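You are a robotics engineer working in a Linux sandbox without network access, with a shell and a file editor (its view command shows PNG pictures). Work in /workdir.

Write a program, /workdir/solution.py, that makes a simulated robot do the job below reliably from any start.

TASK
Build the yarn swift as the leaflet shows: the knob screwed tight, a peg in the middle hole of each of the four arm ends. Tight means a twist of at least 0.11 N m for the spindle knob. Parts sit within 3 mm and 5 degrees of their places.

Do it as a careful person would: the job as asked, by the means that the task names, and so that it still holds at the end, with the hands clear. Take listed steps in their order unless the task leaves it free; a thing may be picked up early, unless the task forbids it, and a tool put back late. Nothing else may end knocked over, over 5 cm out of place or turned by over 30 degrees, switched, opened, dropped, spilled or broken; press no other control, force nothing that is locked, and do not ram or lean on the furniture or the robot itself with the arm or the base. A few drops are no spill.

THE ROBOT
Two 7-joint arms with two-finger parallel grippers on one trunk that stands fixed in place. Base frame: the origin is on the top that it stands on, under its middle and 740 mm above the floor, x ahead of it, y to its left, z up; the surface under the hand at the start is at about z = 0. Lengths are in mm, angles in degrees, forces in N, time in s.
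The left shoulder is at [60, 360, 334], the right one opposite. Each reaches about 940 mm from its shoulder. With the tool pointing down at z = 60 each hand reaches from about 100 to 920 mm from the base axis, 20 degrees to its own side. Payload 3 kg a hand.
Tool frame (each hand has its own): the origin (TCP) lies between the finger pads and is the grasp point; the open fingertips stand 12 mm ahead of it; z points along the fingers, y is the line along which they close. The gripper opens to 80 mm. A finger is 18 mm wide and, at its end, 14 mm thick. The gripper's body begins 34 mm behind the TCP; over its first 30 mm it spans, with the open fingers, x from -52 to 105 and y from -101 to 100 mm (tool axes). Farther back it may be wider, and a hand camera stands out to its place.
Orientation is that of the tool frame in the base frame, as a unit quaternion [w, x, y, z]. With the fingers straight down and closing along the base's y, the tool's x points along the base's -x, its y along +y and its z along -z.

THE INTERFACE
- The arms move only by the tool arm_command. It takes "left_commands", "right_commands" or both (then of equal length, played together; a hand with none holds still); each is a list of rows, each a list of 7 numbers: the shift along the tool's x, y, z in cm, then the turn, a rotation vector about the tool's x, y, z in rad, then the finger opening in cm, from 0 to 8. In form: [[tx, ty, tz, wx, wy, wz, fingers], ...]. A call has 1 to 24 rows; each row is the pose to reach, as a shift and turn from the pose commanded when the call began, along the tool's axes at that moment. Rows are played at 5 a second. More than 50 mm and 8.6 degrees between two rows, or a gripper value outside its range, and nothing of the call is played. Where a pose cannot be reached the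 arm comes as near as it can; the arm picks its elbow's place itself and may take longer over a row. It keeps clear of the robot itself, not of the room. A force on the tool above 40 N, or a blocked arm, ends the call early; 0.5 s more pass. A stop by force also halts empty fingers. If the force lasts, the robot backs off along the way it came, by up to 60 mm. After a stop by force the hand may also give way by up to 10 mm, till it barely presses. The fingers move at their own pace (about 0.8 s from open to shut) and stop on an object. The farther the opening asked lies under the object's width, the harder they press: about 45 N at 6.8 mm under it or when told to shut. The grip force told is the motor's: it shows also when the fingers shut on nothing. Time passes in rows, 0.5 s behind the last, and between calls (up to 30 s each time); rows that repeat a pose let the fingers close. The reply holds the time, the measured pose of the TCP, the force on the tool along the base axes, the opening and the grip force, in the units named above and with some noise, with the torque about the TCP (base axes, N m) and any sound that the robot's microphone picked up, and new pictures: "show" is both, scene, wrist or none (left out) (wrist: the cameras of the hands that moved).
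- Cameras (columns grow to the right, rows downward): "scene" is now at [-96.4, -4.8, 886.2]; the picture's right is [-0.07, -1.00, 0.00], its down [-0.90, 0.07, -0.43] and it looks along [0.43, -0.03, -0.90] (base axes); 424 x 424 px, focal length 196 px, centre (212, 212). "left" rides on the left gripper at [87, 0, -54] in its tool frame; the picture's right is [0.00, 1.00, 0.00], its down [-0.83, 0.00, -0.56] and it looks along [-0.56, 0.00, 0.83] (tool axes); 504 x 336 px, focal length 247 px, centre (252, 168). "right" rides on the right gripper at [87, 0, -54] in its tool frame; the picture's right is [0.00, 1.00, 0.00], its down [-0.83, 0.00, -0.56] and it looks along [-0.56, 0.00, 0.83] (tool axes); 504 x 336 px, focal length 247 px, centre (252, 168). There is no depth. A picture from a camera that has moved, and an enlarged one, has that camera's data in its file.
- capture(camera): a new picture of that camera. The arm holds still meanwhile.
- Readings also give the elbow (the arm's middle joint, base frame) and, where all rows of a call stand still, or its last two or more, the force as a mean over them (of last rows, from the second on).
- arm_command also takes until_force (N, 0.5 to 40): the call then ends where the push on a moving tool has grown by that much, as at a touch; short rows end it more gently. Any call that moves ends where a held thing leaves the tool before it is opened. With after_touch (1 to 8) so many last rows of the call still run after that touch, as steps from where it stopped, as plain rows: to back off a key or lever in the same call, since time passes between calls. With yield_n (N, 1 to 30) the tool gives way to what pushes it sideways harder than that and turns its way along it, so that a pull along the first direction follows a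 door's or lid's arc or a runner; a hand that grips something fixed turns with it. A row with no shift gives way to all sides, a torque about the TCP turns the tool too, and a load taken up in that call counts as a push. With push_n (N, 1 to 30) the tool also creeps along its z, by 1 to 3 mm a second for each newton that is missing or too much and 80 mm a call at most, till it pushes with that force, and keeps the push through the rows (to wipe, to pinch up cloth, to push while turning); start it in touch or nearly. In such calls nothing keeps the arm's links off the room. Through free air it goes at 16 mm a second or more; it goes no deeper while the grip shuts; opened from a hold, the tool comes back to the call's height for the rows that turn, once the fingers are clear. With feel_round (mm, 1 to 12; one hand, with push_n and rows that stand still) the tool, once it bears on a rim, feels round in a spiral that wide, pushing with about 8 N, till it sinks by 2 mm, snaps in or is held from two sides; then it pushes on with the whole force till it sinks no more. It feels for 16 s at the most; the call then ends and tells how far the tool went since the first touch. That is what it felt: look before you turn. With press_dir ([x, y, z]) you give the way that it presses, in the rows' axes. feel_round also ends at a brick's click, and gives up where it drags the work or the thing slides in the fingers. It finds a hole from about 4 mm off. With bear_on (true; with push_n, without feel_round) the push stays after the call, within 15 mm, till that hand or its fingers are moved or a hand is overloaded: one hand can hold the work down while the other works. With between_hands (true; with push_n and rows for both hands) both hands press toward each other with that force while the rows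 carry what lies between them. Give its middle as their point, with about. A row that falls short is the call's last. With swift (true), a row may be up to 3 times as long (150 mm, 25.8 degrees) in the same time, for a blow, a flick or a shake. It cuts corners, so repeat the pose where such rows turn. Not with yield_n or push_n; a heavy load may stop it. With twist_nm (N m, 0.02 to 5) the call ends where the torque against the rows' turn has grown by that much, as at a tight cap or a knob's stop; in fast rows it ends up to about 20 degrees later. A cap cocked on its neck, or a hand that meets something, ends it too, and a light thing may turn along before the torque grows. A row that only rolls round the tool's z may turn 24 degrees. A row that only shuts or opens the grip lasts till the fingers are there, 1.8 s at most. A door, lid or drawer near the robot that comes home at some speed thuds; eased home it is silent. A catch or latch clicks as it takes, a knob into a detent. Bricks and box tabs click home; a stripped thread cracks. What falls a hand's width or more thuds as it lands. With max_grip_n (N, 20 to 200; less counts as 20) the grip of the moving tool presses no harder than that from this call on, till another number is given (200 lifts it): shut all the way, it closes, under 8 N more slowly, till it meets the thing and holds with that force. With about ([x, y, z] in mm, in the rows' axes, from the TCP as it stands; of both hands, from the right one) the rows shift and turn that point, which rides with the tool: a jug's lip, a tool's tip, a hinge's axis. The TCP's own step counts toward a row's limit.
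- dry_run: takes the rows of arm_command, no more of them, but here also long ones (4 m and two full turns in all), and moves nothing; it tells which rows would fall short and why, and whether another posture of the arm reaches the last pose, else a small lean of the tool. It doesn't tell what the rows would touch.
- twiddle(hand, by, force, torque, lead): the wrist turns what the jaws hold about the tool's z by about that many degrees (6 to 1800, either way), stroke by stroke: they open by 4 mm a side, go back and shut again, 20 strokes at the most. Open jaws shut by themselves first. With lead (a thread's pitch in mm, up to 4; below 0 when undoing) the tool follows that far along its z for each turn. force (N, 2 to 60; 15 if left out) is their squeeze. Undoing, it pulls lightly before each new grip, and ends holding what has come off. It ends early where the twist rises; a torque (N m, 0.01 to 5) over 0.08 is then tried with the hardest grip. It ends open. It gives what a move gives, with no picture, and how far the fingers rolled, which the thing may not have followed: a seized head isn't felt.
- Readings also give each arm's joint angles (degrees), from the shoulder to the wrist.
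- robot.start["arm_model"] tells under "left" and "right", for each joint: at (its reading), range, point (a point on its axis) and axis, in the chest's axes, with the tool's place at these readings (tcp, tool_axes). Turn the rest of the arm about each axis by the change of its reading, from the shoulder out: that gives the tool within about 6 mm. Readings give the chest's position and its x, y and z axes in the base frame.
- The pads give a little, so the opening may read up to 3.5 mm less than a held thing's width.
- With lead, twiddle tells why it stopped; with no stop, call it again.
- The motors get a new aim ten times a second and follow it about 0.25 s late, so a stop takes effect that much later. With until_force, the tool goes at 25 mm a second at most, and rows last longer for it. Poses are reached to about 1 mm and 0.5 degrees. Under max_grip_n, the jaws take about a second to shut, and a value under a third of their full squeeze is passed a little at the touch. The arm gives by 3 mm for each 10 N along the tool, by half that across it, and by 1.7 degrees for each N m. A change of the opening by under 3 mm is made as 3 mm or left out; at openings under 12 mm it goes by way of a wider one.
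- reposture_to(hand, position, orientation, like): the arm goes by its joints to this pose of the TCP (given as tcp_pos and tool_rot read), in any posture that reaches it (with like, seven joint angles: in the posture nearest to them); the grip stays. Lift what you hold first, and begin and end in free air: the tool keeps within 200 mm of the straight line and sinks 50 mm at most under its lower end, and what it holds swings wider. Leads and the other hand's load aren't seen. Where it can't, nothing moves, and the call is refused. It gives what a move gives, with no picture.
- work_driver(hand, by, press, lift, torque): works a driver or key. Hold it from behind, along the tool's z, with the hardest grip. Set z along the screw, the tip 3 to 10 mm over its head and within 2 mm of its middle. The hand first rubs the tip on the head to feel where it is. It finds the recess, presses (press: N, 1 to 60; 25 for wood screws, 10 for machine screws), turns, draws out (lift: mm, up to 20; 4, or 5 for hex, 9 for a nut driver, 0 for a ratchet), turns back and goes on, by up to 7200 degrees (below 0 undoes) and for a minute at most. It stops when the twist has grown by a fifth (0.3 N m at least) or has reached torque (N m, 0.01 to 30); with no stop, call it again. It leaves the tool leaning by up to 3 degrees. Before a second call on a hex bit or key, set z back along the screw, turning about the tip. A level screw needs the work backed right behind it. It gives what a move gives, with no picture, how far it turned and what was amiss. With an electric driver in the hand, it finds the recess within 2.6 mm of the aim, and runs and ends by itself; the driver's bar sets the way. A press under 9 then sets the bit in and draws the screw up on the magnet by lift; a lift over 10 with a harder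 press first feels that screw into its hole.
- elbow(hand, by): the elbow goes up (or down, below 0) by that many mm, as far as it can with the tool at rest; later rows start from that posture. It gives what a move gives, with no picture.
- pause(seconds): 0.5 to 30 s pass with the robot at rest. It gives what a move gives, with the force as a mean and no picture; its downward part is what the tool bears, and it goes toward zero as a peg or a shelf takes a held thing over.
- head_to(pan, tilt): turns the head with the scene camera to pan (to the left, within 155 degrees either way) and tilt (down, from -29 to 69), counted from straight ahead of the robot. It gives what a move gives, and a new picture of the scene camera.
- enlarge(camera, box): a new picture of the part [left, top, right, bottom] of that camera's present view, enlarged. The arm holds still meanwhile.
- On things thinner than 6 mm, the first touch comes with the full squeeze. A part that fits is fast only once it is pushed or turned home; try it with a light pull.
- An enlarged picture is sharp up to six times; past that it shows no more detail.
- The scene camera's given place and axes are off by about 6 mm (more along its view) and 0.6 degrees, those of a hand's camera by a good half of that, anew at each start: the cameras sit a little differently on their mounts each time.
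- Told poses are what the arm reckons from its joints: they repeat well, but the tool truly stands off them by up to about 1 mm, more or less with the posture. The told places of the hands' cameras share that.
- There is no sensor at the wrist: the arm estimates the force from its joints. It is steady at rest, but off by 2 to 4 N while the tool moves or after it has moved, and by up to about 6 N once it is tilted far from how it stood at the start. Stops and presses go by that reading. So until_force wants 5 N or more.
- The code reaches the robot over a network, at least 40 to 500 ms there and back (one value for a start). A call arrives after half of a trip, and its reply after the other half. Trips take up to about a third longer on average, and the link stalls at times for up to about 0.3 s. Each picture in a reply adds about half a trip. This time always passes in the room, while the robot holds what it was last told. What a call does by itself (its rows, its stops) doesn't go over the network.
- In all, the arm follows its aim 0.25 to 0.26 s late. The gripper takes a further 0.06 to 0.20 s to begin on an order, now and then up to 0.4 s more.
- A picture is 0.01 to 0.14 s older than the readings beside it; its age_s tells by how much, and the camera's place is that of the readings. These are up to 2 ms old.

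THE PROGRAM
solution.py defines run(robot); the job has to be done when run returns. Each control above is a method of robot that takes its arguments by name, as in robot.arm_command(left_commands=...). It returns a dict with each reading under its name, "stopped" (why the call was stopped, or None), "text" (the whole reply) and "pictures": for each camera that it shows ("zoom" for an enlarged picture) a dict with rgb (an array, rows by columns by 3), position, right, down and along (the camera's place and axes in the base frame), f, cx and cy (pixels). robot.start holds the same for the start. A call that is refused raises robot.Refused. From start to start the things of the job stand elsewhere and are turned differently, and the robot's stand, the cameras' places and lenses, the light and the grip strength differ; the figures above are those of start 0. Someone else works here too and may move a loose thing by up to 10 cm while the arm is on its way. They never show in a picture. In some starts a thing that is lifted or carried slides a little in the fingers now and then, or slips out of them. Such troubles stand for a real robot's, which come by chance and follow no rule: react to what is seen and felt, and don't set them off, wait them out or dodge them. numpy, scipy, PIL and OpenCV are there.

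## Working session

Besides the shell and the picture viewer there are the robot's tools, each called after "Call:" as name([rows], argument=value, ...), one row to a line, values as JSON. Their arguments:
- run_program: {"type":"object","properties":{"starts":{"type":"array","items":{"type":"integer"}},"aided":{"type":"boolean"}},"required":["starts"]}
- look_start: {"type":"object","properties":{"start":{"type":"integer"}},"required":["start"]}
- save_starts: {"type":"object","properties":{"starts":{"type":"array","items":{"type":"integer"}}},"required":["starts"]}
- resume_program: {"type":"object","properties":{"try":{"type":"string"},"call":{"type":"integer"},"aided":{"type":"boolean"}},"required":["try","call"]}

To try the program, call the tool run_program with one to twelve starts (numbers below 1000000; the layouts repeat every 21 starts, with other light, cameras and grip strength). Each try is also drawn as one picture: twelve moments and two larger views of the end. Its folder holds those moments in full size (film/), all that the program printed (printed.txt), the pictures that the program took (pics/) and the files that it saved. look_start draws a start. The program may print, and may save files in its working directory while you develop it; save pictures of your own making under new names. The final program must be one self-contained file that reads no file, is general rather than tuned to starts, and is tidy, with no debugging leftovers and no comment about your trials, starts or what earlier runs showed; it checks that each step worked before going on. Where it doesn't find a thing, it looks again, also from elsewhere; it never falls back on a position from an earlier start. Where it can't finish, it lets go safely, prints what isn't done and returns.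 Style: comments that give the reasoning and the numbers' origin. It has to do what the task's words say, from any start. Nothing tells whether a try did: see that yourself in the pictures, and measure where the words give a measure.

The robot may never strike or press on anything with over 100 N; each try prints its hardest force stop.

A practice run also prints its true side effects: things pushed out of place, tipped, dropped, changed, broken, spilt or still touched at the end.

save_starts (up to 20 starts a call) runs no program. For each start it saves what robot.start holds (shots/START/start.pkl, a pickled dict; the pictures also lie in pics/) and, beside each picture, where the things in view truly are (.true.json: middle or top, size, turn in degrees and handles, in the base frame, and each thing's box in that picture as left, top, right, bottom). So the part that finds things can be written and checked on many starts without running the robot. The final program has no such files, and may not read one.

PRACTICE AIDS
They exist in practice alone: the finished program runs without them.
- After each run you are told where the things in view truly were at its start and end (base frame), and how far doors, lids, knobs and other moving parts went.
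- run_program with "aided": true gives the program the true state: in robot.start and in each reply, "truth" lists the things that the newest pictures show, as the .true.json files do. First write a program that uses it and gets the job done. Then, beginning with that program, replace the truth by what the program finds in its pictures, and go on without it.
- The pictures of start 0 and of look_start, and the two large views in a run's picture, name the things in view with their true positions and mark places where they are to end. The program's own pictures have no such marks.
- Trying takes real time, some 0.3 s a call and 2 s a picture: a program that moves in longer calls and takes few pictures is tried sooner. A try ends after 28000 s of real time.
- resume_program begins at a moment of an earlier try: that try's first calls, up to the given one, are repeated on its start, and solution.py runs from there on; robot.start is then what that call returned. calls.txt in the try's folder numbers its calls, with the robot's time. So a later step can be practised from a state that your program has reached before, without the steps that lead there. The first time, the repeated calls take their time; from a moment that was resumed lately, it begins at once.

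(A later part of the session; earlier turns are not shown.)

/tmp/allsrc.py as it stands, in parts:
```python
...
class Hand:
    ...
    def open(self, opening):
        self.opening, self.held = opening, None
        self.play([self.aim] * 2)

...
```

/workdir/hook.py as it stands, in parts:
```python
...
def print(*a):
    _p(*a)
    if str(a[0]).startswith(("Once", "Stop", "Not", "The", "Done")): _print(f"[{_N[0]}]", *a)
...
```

```bash
cd /workdir && sed -n 1,420p solution.py
```

```text
"""Build the yarn swift that the leaflet shows.

The leaflet's order: foot with spindle, cross foot, spacer, washer, arm (notch up), arm (notch
down), washer, knob, four pegs in the middle holes; the arms stand at 45 degrees to the feet.

Every part has a small solid model. Its outline is fitted to the pictures: first to the head's
view of the bench, then from close by before a grip, and once more in the fingers before it is
put on. Grips and paths are chosen against a height map of what is on the bench.
Lengths are in mm, angles in degrees, poses are 4 x 4 matrices in the base frame.
"""
import collections
import contextlib
import functools
import itertools

import cv2
import numpy as np
from scipy import ndimage
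from scipy.spatial.transform import Rotation

X, Y, Z = np.eye(3)


class Trouble(Exception):
    """A step failed in a way that a fresh look and another attempt may mend."""


# ---------------------------------------------------------------------------------------------
# Poses
# ---------------------------------------------------------------------------------------------

def turn(axis, degrees):
    return cv2.Rodrigues(np.radians(degrees) * np.asarray(axis, float))[0]


UPRIGHT, FLIPPED, SIDEWAYS = np.eye(3), turn(X, 180), turn(X, 90)
CROSSWISE = turn(Z, 90) @ FLIPPED      # the upper bar of a joint, against the lower one


def pose_of(position=(0, 0, 0), rotation=np.eye(3)):
    pose = np.eye(4)
    pose[:3, :3], pose[:3, 3] = rotation, position
    return pose


def inverse(pose):
    return pose_of(-pose[:3, :3].T @ pose[:3, 3], pose[:3, :3].T)


def carry(pose, points):
    return np.asarray(points, float) @ pose[:3, :3].T + pose[:3, 3]


def shifted(pose, shift):
    return pose_of(pose[:3, 3] + shift, pose[:3, :3])


def raised(pose, level):
    return shifted(pose, Z * max(0, level - pose[2, 3]))


def swung(pose, point, degrees):
    """The pose turned about the vertical through a point."""
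    spin = turn(Z, degrees)
    return pose_of(point + spin @ (pose[:3, 3] - point), spin @ pose[:3, :3])


def unit(vectors):
    return vectors / np.maximum(np.linalg.norm(vectors, axis=-1, keepdims=True), 1e-9)


def wrap(degrees, period=360):
    return (degrees + period / 2) % period - period / 2


def heading(vector):
    return np.degrees(np.arctan2(vector[1], vector[0]))


def angle_between(a, b):
    return np.degrees(np.arccos(np.clip(unit(a) @ unit(b), -1, 1)))


def rotation_onto(a, b):
    """The least rotation that lays direction a along direction b."""
    return turn(unit(np.cross(a, b)), angle_between(a, b))


def apart(a, b):
    """Distance between two poses."""
    return np.linalg.norm(a[:3, 3] - b[:3, 3])


def turned_by(a, b):
    """Angle between two poses."""
    return np.degrees(Rotation.from_matrix(a[:3, :3].T @ b[:3, :3]).magnitude())


def tool_rotation(yaw, pitch=0.0, roll=0.0):
    """Fingers down. At yaw 0 they close along y and the camera is on the robot's side; pitch
    leans the hand away from the camera's side, and at 34 the camera looks straight down."""
    return turn(Z, yaw) @ np.diag([-1.0, 1.0, -1.0]) @ turn(Y, pitch) @ turn(X, roll)


def tool_angles(pose):
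    """Yaw, pitch and roll of a tool pose, as tool_rotation takes them."""
    upright = pose[:3, :3] @ np.diag([-1.0, 1.0, -1.0])
    yaw, pitch, roll = Rotation.from_matrix(upright).as_euler("ZYX", degrees=True)
    return np.array([yaw, pitch, -roll])


def steps(low, high, spacing):
    """Middles of equal steps, at most spacing long, from low to high."""
    count = max(1, int(np.ceil(abs(high - low) / spacing)))
    return low + (high - low) * (np.arange(count) + 0.5) / count


# ---------------------------------------------------------------------------------------------
# Solid models
# ---------------------------------------------------------------------------------------------

class Shape:
    """A rigid thing: convex solids (what it hides), edge samples (its outline in a picture) and
    skin samples (its colour in a picture and the room that it takes)."""

    def __init__(self, name, colour=None):
        self.name, self.colour = name, colour
        self.solids = []                   # rows of outward normal and offset
        self.edges = np.zeros((0, 15))     # point, tangent, both faces' normals, sharp, trust, length
        self.skin = np.zeros((0, 6))       # point, normal

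    def add_edges(self, points, tangents, near, far, length, sharp=True):
        columns = [np.broadcast_to(v, points.shape) for v in (points, tangents, near, far)]
        rows = np.hstack(columns + [np.tile([float(sharp), 1.0, length], (len(points), 1))])
        self.edges = np.vstack([self.edges, rows])

    def add_line(self, a, b, near, far, sharp=True):
        length = np.linalg.norm(b - a)
        along = steps(0, length, np.clip(length / 12, 2.0, 6.0))
        self.add_edges(a + np.outer(along, unit(b - a)), unit(b - a), near, far,
                       length / len(along), sharp)

    def add_skin(self, points, normals):
        rows = np.hstack([points, np.broadcast_to(normals, points.shape)])
        self.skin = np.vstack([self.skin, rows])

    def add_box(self, low, high, spacing=4.0):
        low, high = np.array(low, float), np.array(high, float)
        self.solids.append(np.column_stack([np.vstack([np.eye(3), -np.eye(3)]), [*high, *-low]]))
        ticks = [np.linspace(a, b, int(np.ceil((b - a) / spacing)) + 1) for a, b in zip(low, high)]
        for axis, (sign, end) in itertools.product(range(3), ((-1, low), (1, high))):
            face = ticks[:axis] + [end[axis:axis + 1]] + ticks[axis + 1:]
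            self.add_skin(np.stack(np.meshgrid(*face), -1).reshape(-1, 3), sign * np.eye(3)[axis])
        return self

    def add_prism(self, profile, width):
        """The edges of a profile (x, z; counter-clockwise) that is drawn out along y."""
        corners = np.array([(x, 0, z) for x, z in profile], float)
        following = np.roll(corners, -1, axis=0)
        normals = unit(np.cross(following - corners, Y)) * -1
        side = Y * width / 2
        for i, (a, b) in enumerate(zip(corners, following)):
            self.add_line(a - side, a + side, normals[i - 1], normals[i])
            for sign in (-1, 1):
                self.add_line(a + sign * side, b + sign * side, normals[i], sign * Y)
        return self

    def add_hole(self, x, z, radius, normal):
        out = circle(16)
        self.add_edges([x, 0, z] + radius * out, np.cross(Z, out), normal, normal, radius / 2)
        return self

    def add_round(self, profile, sides=40):
        """A profile (radius, z; from the bottom up) turned about z, with so many sides."""
        corners, flats = circle(sides), circle(sides, 0.5)
        inset = np.cos(np.pi / sides)
        rings = [(0.0, profile[0][1])] + list(profile) + [(0.0, profile[-1][1])]
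        below = None
        for (r0, z0), (r1, z1) in zip(rings, rings[1:]):
            normals = unit(flats * (z1 - z0) + Z * (r0 - r1))
            if below is not None:
                for part in steps(0, 1, sides / 40):
                    rim = r0 * (corners + part * (np.roll(corners, -1, axis=0) - corners)) + Z * z0
                    keep = slice(None, None, 2 if r0 < 6 else 1)
                    self.add_edges(rim[keep], np.cross(Z, flats)[keep], below[keep], normals[keep],
                                   2 * np.pi * r0 * keep.step / 40)
            below = normals
            for part in steps(0, 1, 4 / np.hypot(r1 - r0, z1 - z0)):
                radius = r0 + part * (r1 - r0)
                out = circle(int(1.6 * radius) + 3)
                self.add_skin(radius * out + Z * (z0 + part * (z1 - z0)),
                              unit(out * (z1 - z0) + Z * (r0 - r1)))
            if z1 > z0:
                offsets = normals[:, 2] * z0 + np.hypot(*normals[0, :2]) * r0 * inset
                self.solids.append(np.vstack([np.column_stack([normals, offsets])[::sides // 20 or 1],
                                              [[0, 0, 1, z1], [0, 0, -1, -z0]]]))
                for i, corner in enumerate(corners):
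                    self.add_line(r0 * corner + Z * z0, r1 * corner + Z * z1,
                                  normals[i - 1], normals[i], sharp=False)
        return self

    def depth_inside(self, points):
        """How deep points (in this shape's frame) lie in it; negative outside."""
        return np.max([np.min(planes[:, 3] - points @ planes[:, :3].T, axis=1)
                       for planes in self.solids], axis=0)

    def hides(self, points, eye, margin):
        """Which points (in this shape's frame) lie behind it, if it is grown by margin."""
        hidden = np.zeros(len(points), bool)
        for planes in self.solids:
            outside = points @ planes[:, :3].T - planes[:, 3] - margin
            rate = (eye - points) @ planes[:, :3].T
            crossing = -outside / np.where(np.abs(rate) < 1e-9, 1e-9, rate)
            enters = np.where(rate < -1e-9, crossing, 0).max(axis=1)
            leaves = np.where(rate < -1e-9, 1, crossing).min(axis=1)
            hidden |= np.maximum(enters, 0) < np.minimum(leaves, 1)
        return hidden


def circle(count, phase=0.0):
    angles = 2 * np.pi * (np.arange(count) + phase) / count
    return np.column_stack([np.cos(angles), np.sin(angles), np.zeros(count)])


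def notched_bar(name, colour, length, width, height, notch):
    """A bar along x with its half-lap notch on top; the origin is its middle."""
    l, w, h, n = length / 2, width / 2, height / 2, notch / 2
    bar = Shape(name, colour)
    bar.add_box((-l, -w, -h), (-n, w, h)).add_box((n, -w, -h), (l, w, h))
    bar.add_box((-n - 1, -w, -h), (n + 1, w, 0))
    bar.add_prism([(-l, -h), (l, -h), (l, h), (n, h), (n, 0), (-n, 0), (-n, h), (-l, h)], width)
    # The notch's corners are rounded off, so that they show up to a millimetre off.
    bar.edges[np.abs(np.abs(bar.edges[:, 0]) - n) < 0.01, 13] = 0.15
    # The long edges say nothing about where along its length the bar lies.
    bar.edges[(np.abs(bar.edges[:, 3]) > 0.99) & (np.abs(bar.edges[:, 1]) > w - 0.01), 14] *= 0.3
    return bar


def crossed(lower, upper):
    """Two bars in their half-lap joint, as one thing."""
    def turned(rows, vectors):
        head = rows[:, :3 * vectors].reshape(-1, 3) @ CROSSWISE.T
        return np.hstack([head.reshape(len(rows), -1), rows[:, 3 * vectors:]])

    both = Shape(lower.name, lower.colour)
    both.edges = np.vstack([lower.edges, turned(upper.edges, 4)])
    both.skin = np.vstack([lower.skin, turned(upper.skin, 2)])
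    both.solids = lower.solids + [turned(planes, 1) for planes in upper.solids]
    return both


def block(name, colour, length, width, height, spacing):
    l, w, h = length / 2, width / 2, height / 2
    box = Shape(name, colour).add_box((-l, -w, -h), (l, w, h), spacing)
    return box.add_prism([(-l, -h), (l, -h), (l, h), (-l, h)], width)


# The kit's sizes, measured in close pictures and between the fingers.
BASE = notched_bar("foot with spindle", "brown", 260, 34, 22, 35)
BASE.add_round([(4, 0), (4, 99), (3, 100)])
FOOT = notched_bar("cross foot", "brown", 260, 34, 22, 35)
FOOT.add_hole(0, 0, 4.5, Z).add_hole(0, -11, 4.5, -Z)
ARM = notched_bar("arm", "wood", 400, 28, 18, 29)
ARM.add_hole(0, 0, 4.5, Z).add_hole(0, -9, 4.5, -Z)
for _x, _up in itertools.product((-185, -155, -125, 125, 155, 185), (-1, 1)):
    ARM.add_hole(_x, 9 * _up, 4.8, _up * Z)
BOTH_FEET, BOTH_ARMS = crossed(BASE, FOOT), crossed(ARM, ARM)
SPACER = Shape("spacer", "brown").add_round([(15.85, -20), (15.85, 20)])
SPACER.add_hole(0, 20, 4.4, Z).add_hole(0, -20, 4.4, -Z)
WASHER = Shape("washer", "white").add_round([(19, -4), (19, 4)])
WASHER.edges[:, 12] = 0      # white on white, its rims show only against the background
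WASHER.add_hole(0, 4, 4.4, Z).add_hole(0, -4, 4.4, -Z)
KNOB = Shape("knob", "black").add_round([(16, 7.5), (14.5, 9.2), (11, 10.4), (5.5, 11.2)])
KNOB.edges[:, 12] = 0      # its dome is smooth
KNOB.add_round([(17, -4), (17, 7.5)], sides=10)
KNOB.add_round([(9, -10.5), (9, -4)]).add_hole(0, -10.5, 4, -Z)
PEG = Shape("peg", "teal").add_round([(2.9, -50.8), (4.25, -48.6), (4.25, -34.5), (7.47, -34.5),
                                      (7.47, 35.6), (9.42, 40), (9.42, 46.5), (4.9, 50.5)])
PEG.edges[np.abs(PEG.edges[:, 2]) > 35, 12] = 0      # its ends are smoothly rounded
BOARD = block("board", "plain", 880, 300, 11, spacing=20)
RACK = block("peg rack", "wood", 226, 30, 20, spacing=4)
LEAFLET = block("leaflet", "plain", 420, 3, 304, spacing=6)      # the panel of its stand
BOARD_TOP, TENON = 11.0, 16.0      # the tenon is the thin end of a peg

# How a thing can lie: its rotation, the height of its middle over the ground, and after how much
# of a turn about the vertical it looks the same (0: always). The usual way comes first.
RESTS = {
    RACK: [(UPRIGHT, 10, 180)],
    LEAFLET: [(turn(X, 29.5), 133, 360)],
    BASE: [(UPRIGHT, 11, 180)],
    FOOT: [(FLIPPED, 11, 180), (UPRIGHT, 11, 180), (SIDEWAYS, 17, 360)],
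    ARM: [(UPRIGHT, 9, 180), (FLIPPED, 9, 180), (SIDEWAYS, 14, 360)],
    SPACER: [(UPRIGHT, 20, 0), (SIDEWAYS, 16, 180)],
    WASHER: [(UPRIGHT, 4, 0)],
    KNOB: [(UPRIGHT, 10.5, 36), (SIDEWAYS, 16.2, 360), (FLIPPED, 10.5, 36)],
    PEG: [(UPRIGHT, 54.5, 0), (SIDEWAYS, 8.5, 360)],      # upright, it stands in the rack
}


LENS, CAMERA_LEAN = np.array([87.0, 0.0, -54.0]), 34.0      # the hand camera, in the tool frame


def finger_boxes(opening):
    """Corners of the boxes that hold the two fingers, in the tool frame."""
    for sign in (-1, 1):
        for x, near, far, back, front in ((9, 0, 14, -6, 12), (10, 4, 21, -20, -6),
                                          (11, 8, 28, -34, -20)):
            low, high = sorted((sign * (opening / 2 + near), sign * (opening / 2 + far)))
            yield (-x, low, back), (x, high, front)


@functools.cache
def hand_points(opening):
    """Points on the hand in its tool frame, from the data sheet and the head's pictures of it."""
    hand = Shape("hand")
    for low, high in finger_boxes(opening):
        hand.add_box(low, high, spacing=5)
    hand.add_box((-18, -103, -44), (18, 103, -34), spacing=6)      # palm
    hand.add_box((-27, -103, -56), (27, 103, -44), spacing=7)
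    hand.add_box((-33, -103, -112), (33, 103, -56), spacing=10)
    hand.add_box((-55, -16, -88), (-29, 16, -45), spacing=7)       # plug housing
    hand.add_box((29, -15, -106), (76, 15, -70), spacing=8)        # camera stalk
    hand.add_box((-55, -55, -260), (55, 55, -112), spacing=25)     # wrist
    camera = Shape("camera").add_box((-16, -15, -30), (16, 15, 0), spacing=6)
    lens = pose_of(LENS, turn(Y, -CAMERA_LEAN))
    return np.unique(np.vstack([hand.skin[:, :3], carry(lens, camera.skin[:, :3])]), axis=0)


# ---------------------------------------------------------------------------------------------
# Pictures
# ---------------------------------------------------------------------------------------------

GAMMA = 2.2      # a pixel's value to this power is the light that it got


def ramp(values, low, high):
    return np.clip((values - low) / (high - low), 0, 1)


class Edges:
    """The edges in an image."""

    def __init__(self, rgb):
        self.smooth = cv2.GaussianBlur(rgb, (0, 0), 0.8)
        self.light = cv2.GaussianBlur(rgb ** GAMMA, (0, 0), 0.8)
        # Most pixels lie on plain faces, so the median slope is the grain's.
        self.grain = float(np.median(np.linalg.norm(np.diff(self.smooth, axis=1), axis=2))) + 0.3
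        self.maps = {}

    def offsets(self, pixels, normals, reach):
        """How far along each normal (pixels) the picture has its edge, and how clear that is."""
        offsets = span(reach + 2.5, 0.5)
        line = pixels[:, None] + offsets[:, None] * normals[:, None]
        along = (normals[:, ::-1] * [1, -1])[:, None]
        light = sum(cv2.remap(self.light, np.float32(line + side * along), None, cv2.INTER_CUBIC,
                              borderMode=cv2.BORDER_REPLICATE) for side in (-1.5, 0.0, 1.5)) / 3
        tone = np.maximum(light, 0) ** (1 / GAMMA)
        tone, light = (np.linalg.norm(v[:, 2:] - v[:, :-2], axis=2) for v in (tone, light))
        offsets, inner = offsets[1:-1], tone[:, 3:-3]
        peaks = np.where((inner > tone[:, 2:-4]) & (inner >= tone[:, 4:-2]), inner, 0)
        clear = peaks ** 4 / (peaks ** 4 + (2.3 * self.grain) ** 4)
        rows = np.arange(len(pixels))
        chosen = np.argmax(clear * peaks ** 0.3 * np.exp(-(offsets[3:-3] / reach) ** 2), axis=1)
        # The lens blurs light, not tone values: the true edge is where the light changes fastest.
        best = chosen + 1 + light[rows[:, None], chosen[:, None] + np.arange(1, 6)].argmax(axis=1)
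        left, middle, right = (light[rows, best + side] for side in (-1, 0, 1))
        bend = np.minimum(left - 2 * middle + right, -1e-6)
        return offsets[best] + 0.25 * np.clip((left - right) / bend, -1, 1), clear[rows, chosen]

    def directions(self):
        """Edge direction as a doubled angle; its length is 1 at any clear edge, dim or bright."""
        gx, gy = (cv2.Sobel(self.smooth, cv2.CV_32F, *d, scale=0.125) for d in ((1, 0), (0, 1)))
        xx, xy, yy = (cv2.GaussianBlur(v.sum(axis=2), (0, 0), 0.8) for v in (gx * gx, gx * gy, gy * gy))
        floor = (2 * self.grain) ** 2 + (0.04 * self.smooth.mean(axis=2)) ** 2
        return np.dstack([xx - yy, 2 * xy]) / (xx + yy + floor)[..., None]

    def blurred(self, blur):
        if blur not in self.maps:
            # An edge is about four pixels wide; blurring thins it out by this gain.
            gain = max(1.0, np.hypot(blur, 1.6) / 1.8)
            wide = gain * cv2.GaussianBlur(self.directions, (0, 0), blur)
            self.maps[blur] = wide / np.maximum(1, np.linalg.norm(wide, axis=2))[..., None]
        return self.maps[blur]


class Picture:
    """A picture with its camera, and the maps that the search for parts works on."""

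    def __init__(self, shot, correction=np.eye(4), tool=None, opening=0.0):
        self.rgb = np.asarray(shot["rgb"], np.float32)
        self.f, self.centre = shot["f"], np.array([shot["cx"], shot["cy"]]) - 0.5
        axes = np.column_stack([shot["right"], shot["down"], shot["along"]])
        self.told = pose_of(shot["position"], Rotation.from_matrix(axes).as_matrix())
        self.camera = self.told @ correction
        self.maps = {}
        # Pixels that tell nothing about the bench: the frame's border and the hand's own fingers.
        self.frame = np.pad(np.ones(np.subtract(self.rgb.shape[:2], 6), np.uint8), 3)
        self.open = self.frame.copy()
        self.fingers = [(Shape("finger").add_box(np.subtract(low, 2), np.add(high, 2), 50), tool)
                        for low, high in finger_boxes(opening) if tool is not None]
        for finger, _ in self.fingers:
            pixels = np.rint(self.project(carry(tool, finger.skin[:, :3]))[0]).astype(np.int32)
            cv2.fillConvexPoly(self.open, cv2.convexHull(pixels), 0)

    @property
    def eye(self):
        return self.camera[:3, 3]

    def project(self, points):
        """Pixels and depths of points."""
        local = (points - self.eye) @ self.camera[:3, :3]
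        depth = np.maximum(local[..., 2], 1.0)
        return self.centre + self.f * local[..., :2] / depth[..., None], depth

    def back_project(self, pixels, height):
        rays = np.column_stack([(pixels - self.centre) / self.f, np.ones(len(pixels))])
        rays = rays @ self.camera[:3, :3].T
        return self.eye + rays * ((height - self.eye[2]) / np.minimum(rays[:, 2], -1e-3))[:, None]
```

Call:
run_program(starts=[153,154])

```text
start 153: the program ran to its end; ended at 1275 s after 875 calls; force stops 0; side effects: none; picture: runs/041_start153/film.png
truly, at the start (base frame, mm): cross foot middle [410.0, -315.0, 22.0], turned 90.0 degrees; swift spacer middle [515.0, -230.0, 31.0], turned 90.0 degrees; swift arm middle [662.0, -204.0, 20.0], turned -81.0 degrees; nylon washer middle [515.0, -310.0, 15.0], turned 90.0 degrees; swift arm middle [620.0, 216.0, 20.0], turned 90.0 degrees; nylon washer middle [285.0, 413.0, 4.0], turned -173.0 degrees; yarn peg middle [415.0, 286.0, 66.0], turned 90.0 degrees; yarn peg middle [415.0, 344.0, 66.0], turned 90.0 degrees; spindle knob middle [515.0, 280.0, 22.0], turned 90.0 degrees; swift foot with spindle middle [515.0, -20.0, 67.0], turned 90.0 degrees; grey project board middle [515.0, -20.0, 16.0], turned 90.0 degrees; orange t-shirt middle [338.0, 569.0, 31.0], its own corners (two of the hem, then the upper outer ends) [[327.0, 601.0, 9.0], [320.0, 575.0, 1.0], [252.0, 511.0, 1.0], [438.0, 597.0, 2.0]], the middle of its top edge [355.0, 526.0, 2.0], 22% lying open; yarn swift leaflet middle [192.0, -1.0, 133.0], turned 94.0 degrees
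truly, at the end (base frame, mm): cross foot middle [515.0, -20.0, 22.0], turned -180.0 degrees; swift spacer middle [516.0, -20.0, 53.0], turned 29.0 degrees; swift arm middle [515.0, -20.0, 90.0], turned 136.0 degrees; swift arm middle [515.0, -20.0, 90.0], turned 45.0 degrees; nylon washer middle [516.0, -20.0, 103.0], turned -143.0 degrees; yarn peg middle [626.0, -128.0, 133.0], turned 73.0 degrees; yarn peg middle [625.0, 89.0, 133.0], turned 45.0 degrees; yarn peg middle [404.0, 88.0, 133.0], turned 44.0 degrees; spindle knob middle [515.0, -20.0, 119.0], turned 30.0 degrees; orange t-shirt middle [338.0, 569.0, 31.0], its own corners (two of the hem, then the upper outer ends) [[327.0, 601.0, 9.0], [320.0, 575.0, 1.0], [252.0, 511.0, 1.0], [438.0, 597.0, 2.0]], the middle of its top edge [355.0, 526.0, 2.0], 22% lying open
Once more: the arm slipped out of the fingers.
Once more: the washer does not go on.
The knob holds against 0.39 N m.
The swift is built.

start 154: the program ran to its end; ended at 1306 s after 700 calls; force stops 0; side effects: none; picture: runs/041_start154/film.png
truly, at the start (base frame, mm): cross foot middle [410.0, -315.0, 22.0], turned 90.0 degrees; swift spacer middle [515.0, -230.0, 31.0], turned 90.0 degrees; swift arm middle [573.0, -312.0, 20.0], turned 87.0 degrees; nylon washer middle [515.0, -310.0, 15.0], turned 90.0 degrees; swift arm middle [620.0, 216.0, 20.0], turned 90.0 degrees; nylon washer middle [374.0, 68.0, 15.0], turned -98.0 degrees; yarn peg middle [415.0, 170.0, 66.0], turned 90.0 degrees; yarn peg middle [415.0, 228.0, 66.0], turned 90.0 degrees; yarn peg middle [415.0, 286.0, 66.0], turned 90.0 degrees; yarn peg middle [415.0, 344.0, 66.0], turned 90.0 degrees; spindle knob middle [481.0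, 288.0, 22.0], turned -122.0 degrees; swift foot with spindle middle [515.0, -20.0, 67.0], turned 90.0 degrees; grey project board middle [515.0, -20.0, 16.0], turned 90.0 degrees; orange t-shirt middle [339.0, 569.0, 31.0], its own corners (two of the hem, then the upper outer ends) [[327.0, 601.0, 9.0], [320.0, 575.0, 1.0], [252.0, 511.0, 1.0], [438.0, 596.0, 2.0]], the middle of its top edge [355.0, 525.0, 2.0], 22% lying open
truly, at the end (base frame, mm): cross foot middle [515.0, -19.0, 22.0], turned -180.0 degrees; swift spacer middle [515.0, -20.0, 53.0], turned 149.0 degrees; swift arm middle [515.0, -20.0, 90.0], turned 136.0 degrees; nylon washer middle [515.0, -20.0, 103.0], turned 148.0 degrees; swift arm middle [515.0, -20.0, 90.0], turned 45.0 degrees; yarn peg middle [626.0, -128.0, 133.0], turned 45.0 degrees; yarn peg middle [405.0, -129.0, 133.0], turned 13.0 degrees; yarn peg middle [625.0, 90.0, 133.0], turned 14.0 degrees; yarn peg middle [404.0, 89.0, 133.0], turned 45.0 degrees; spindle knob middle [515.0, -20.0, 119.0], turned 169.0 degrees; orange t-shirt middle [339.0, 569.0, 31.0], its own corners (two of the hem, then the upper outer ends) [[327.0, 601.0, 9.0], [320.0, 575.0, 1.0], [252.0, 511.0, 1.0], [438.0, 596.0, 2.0]], the middle of its top edge [355.0, 525.0, 2.0], 22% lying open
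The knob holds against 0.39 N m.
The swift is built.
```

View /workdir/runs/041_start153/film.png

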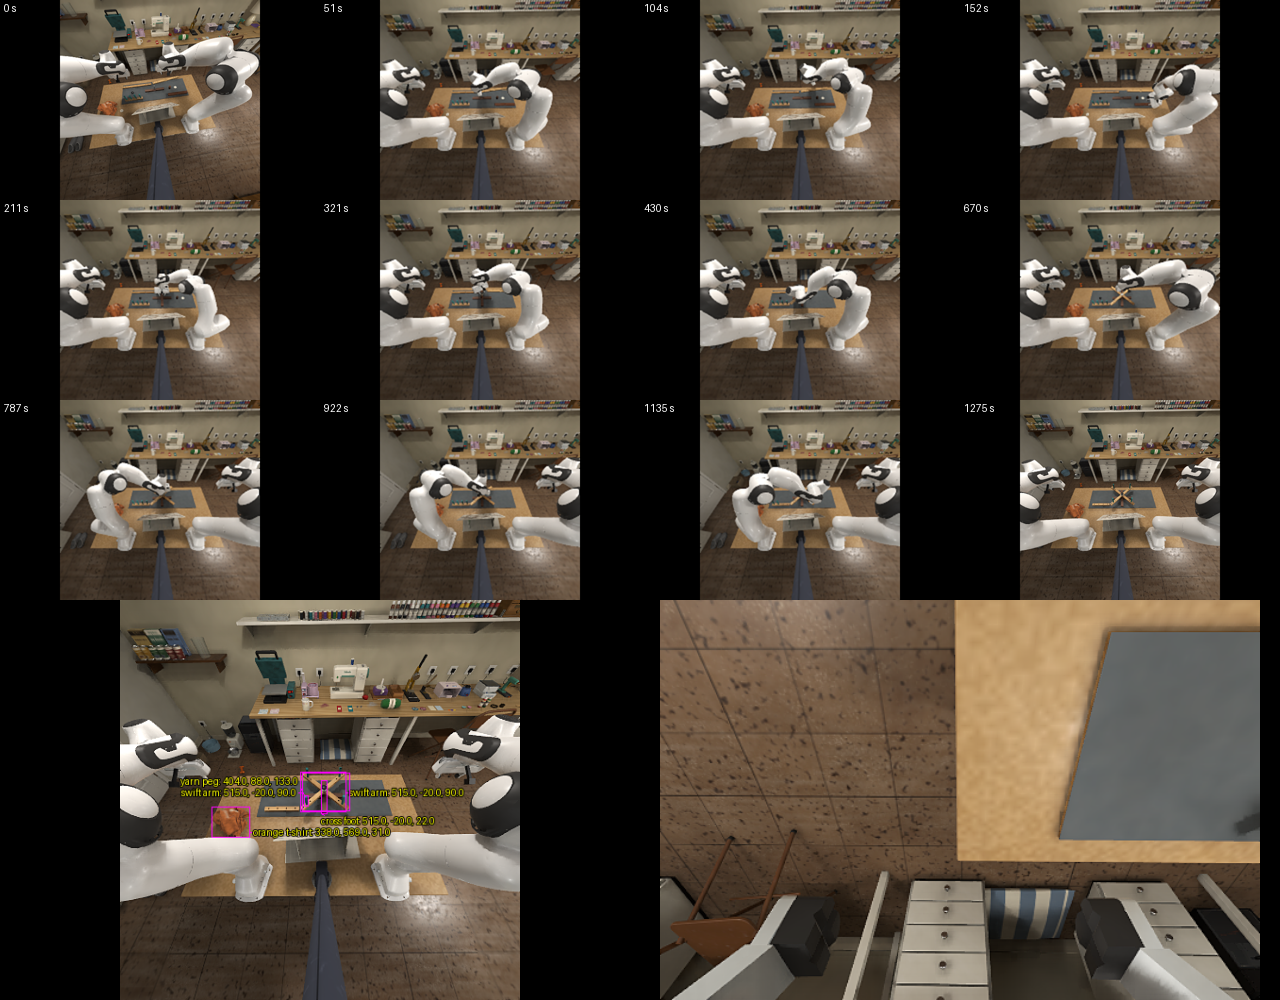

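```bash
cd /workdir && ls runs/041_start153 runs/041_start153/film | head -40
```

```text
runs/041_start153:
calls.txt
film
film.png
pics
printed.txt
solution.py

runs/041_start153/film:
00_0s.png
01_51s.png
02_104s.png
03_152s.png
04_211s.png
05_321s.png
06_430s.png
07_670s.png
08_787s.png
09_922s.png
10_1135s.png
11_1275s.png
```

```bash
cd /workdir && ls runs/041_start153/pics | grep png | tail -6 && tail -5 runs/041_start153/calls.txt | cut -c1-200 && python3 - <<'P'
import glob
from PIL import Image
f=sorted(glob.glob('/workdir/runs/041_start153/pics/*.png'))[-4:]
ims=[Image.open(x).convert('RGB') for x in f]
print([(x,i.size) for x,i in zip(f,ims)])
W=sum(i.size[0] for i in ims[:2]);H=max(i.size[1] for i in ims)
o=Image.new('RGB',(max(W,sum(i.size[0] for i in ims[2:])),2*H))
o.paste(ims[0],(0,0));o.paste(ims[1],(ims[0].size[0],0));o.paste(ims[2],(0,H));o.paste(ims[3],(ims[2].size[0],H))
o.save('/tmp/last.png')
P
```

```text
908_zoom.png
922_left.png
924_left.png
927_left.png
929_left.png
931_left.png
871 1265.7 s arm_command
872 1268.5 s arm_command
873 1270.0 s arm_command
874 1273.1 s arm_command
875 1274.8 s arm_command
[('/workdir/runs/041_start153/pics/924_left.png', (504, 336)), ('/workdir/runs/041_start153/pics/927_left.png', (504, 336)), ('/workdir/runs/041_start153/pics/929_left.png', (504, 336)), ('/workdir/runs/041_start153/pics/931_left.png', (504, 336))]
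```

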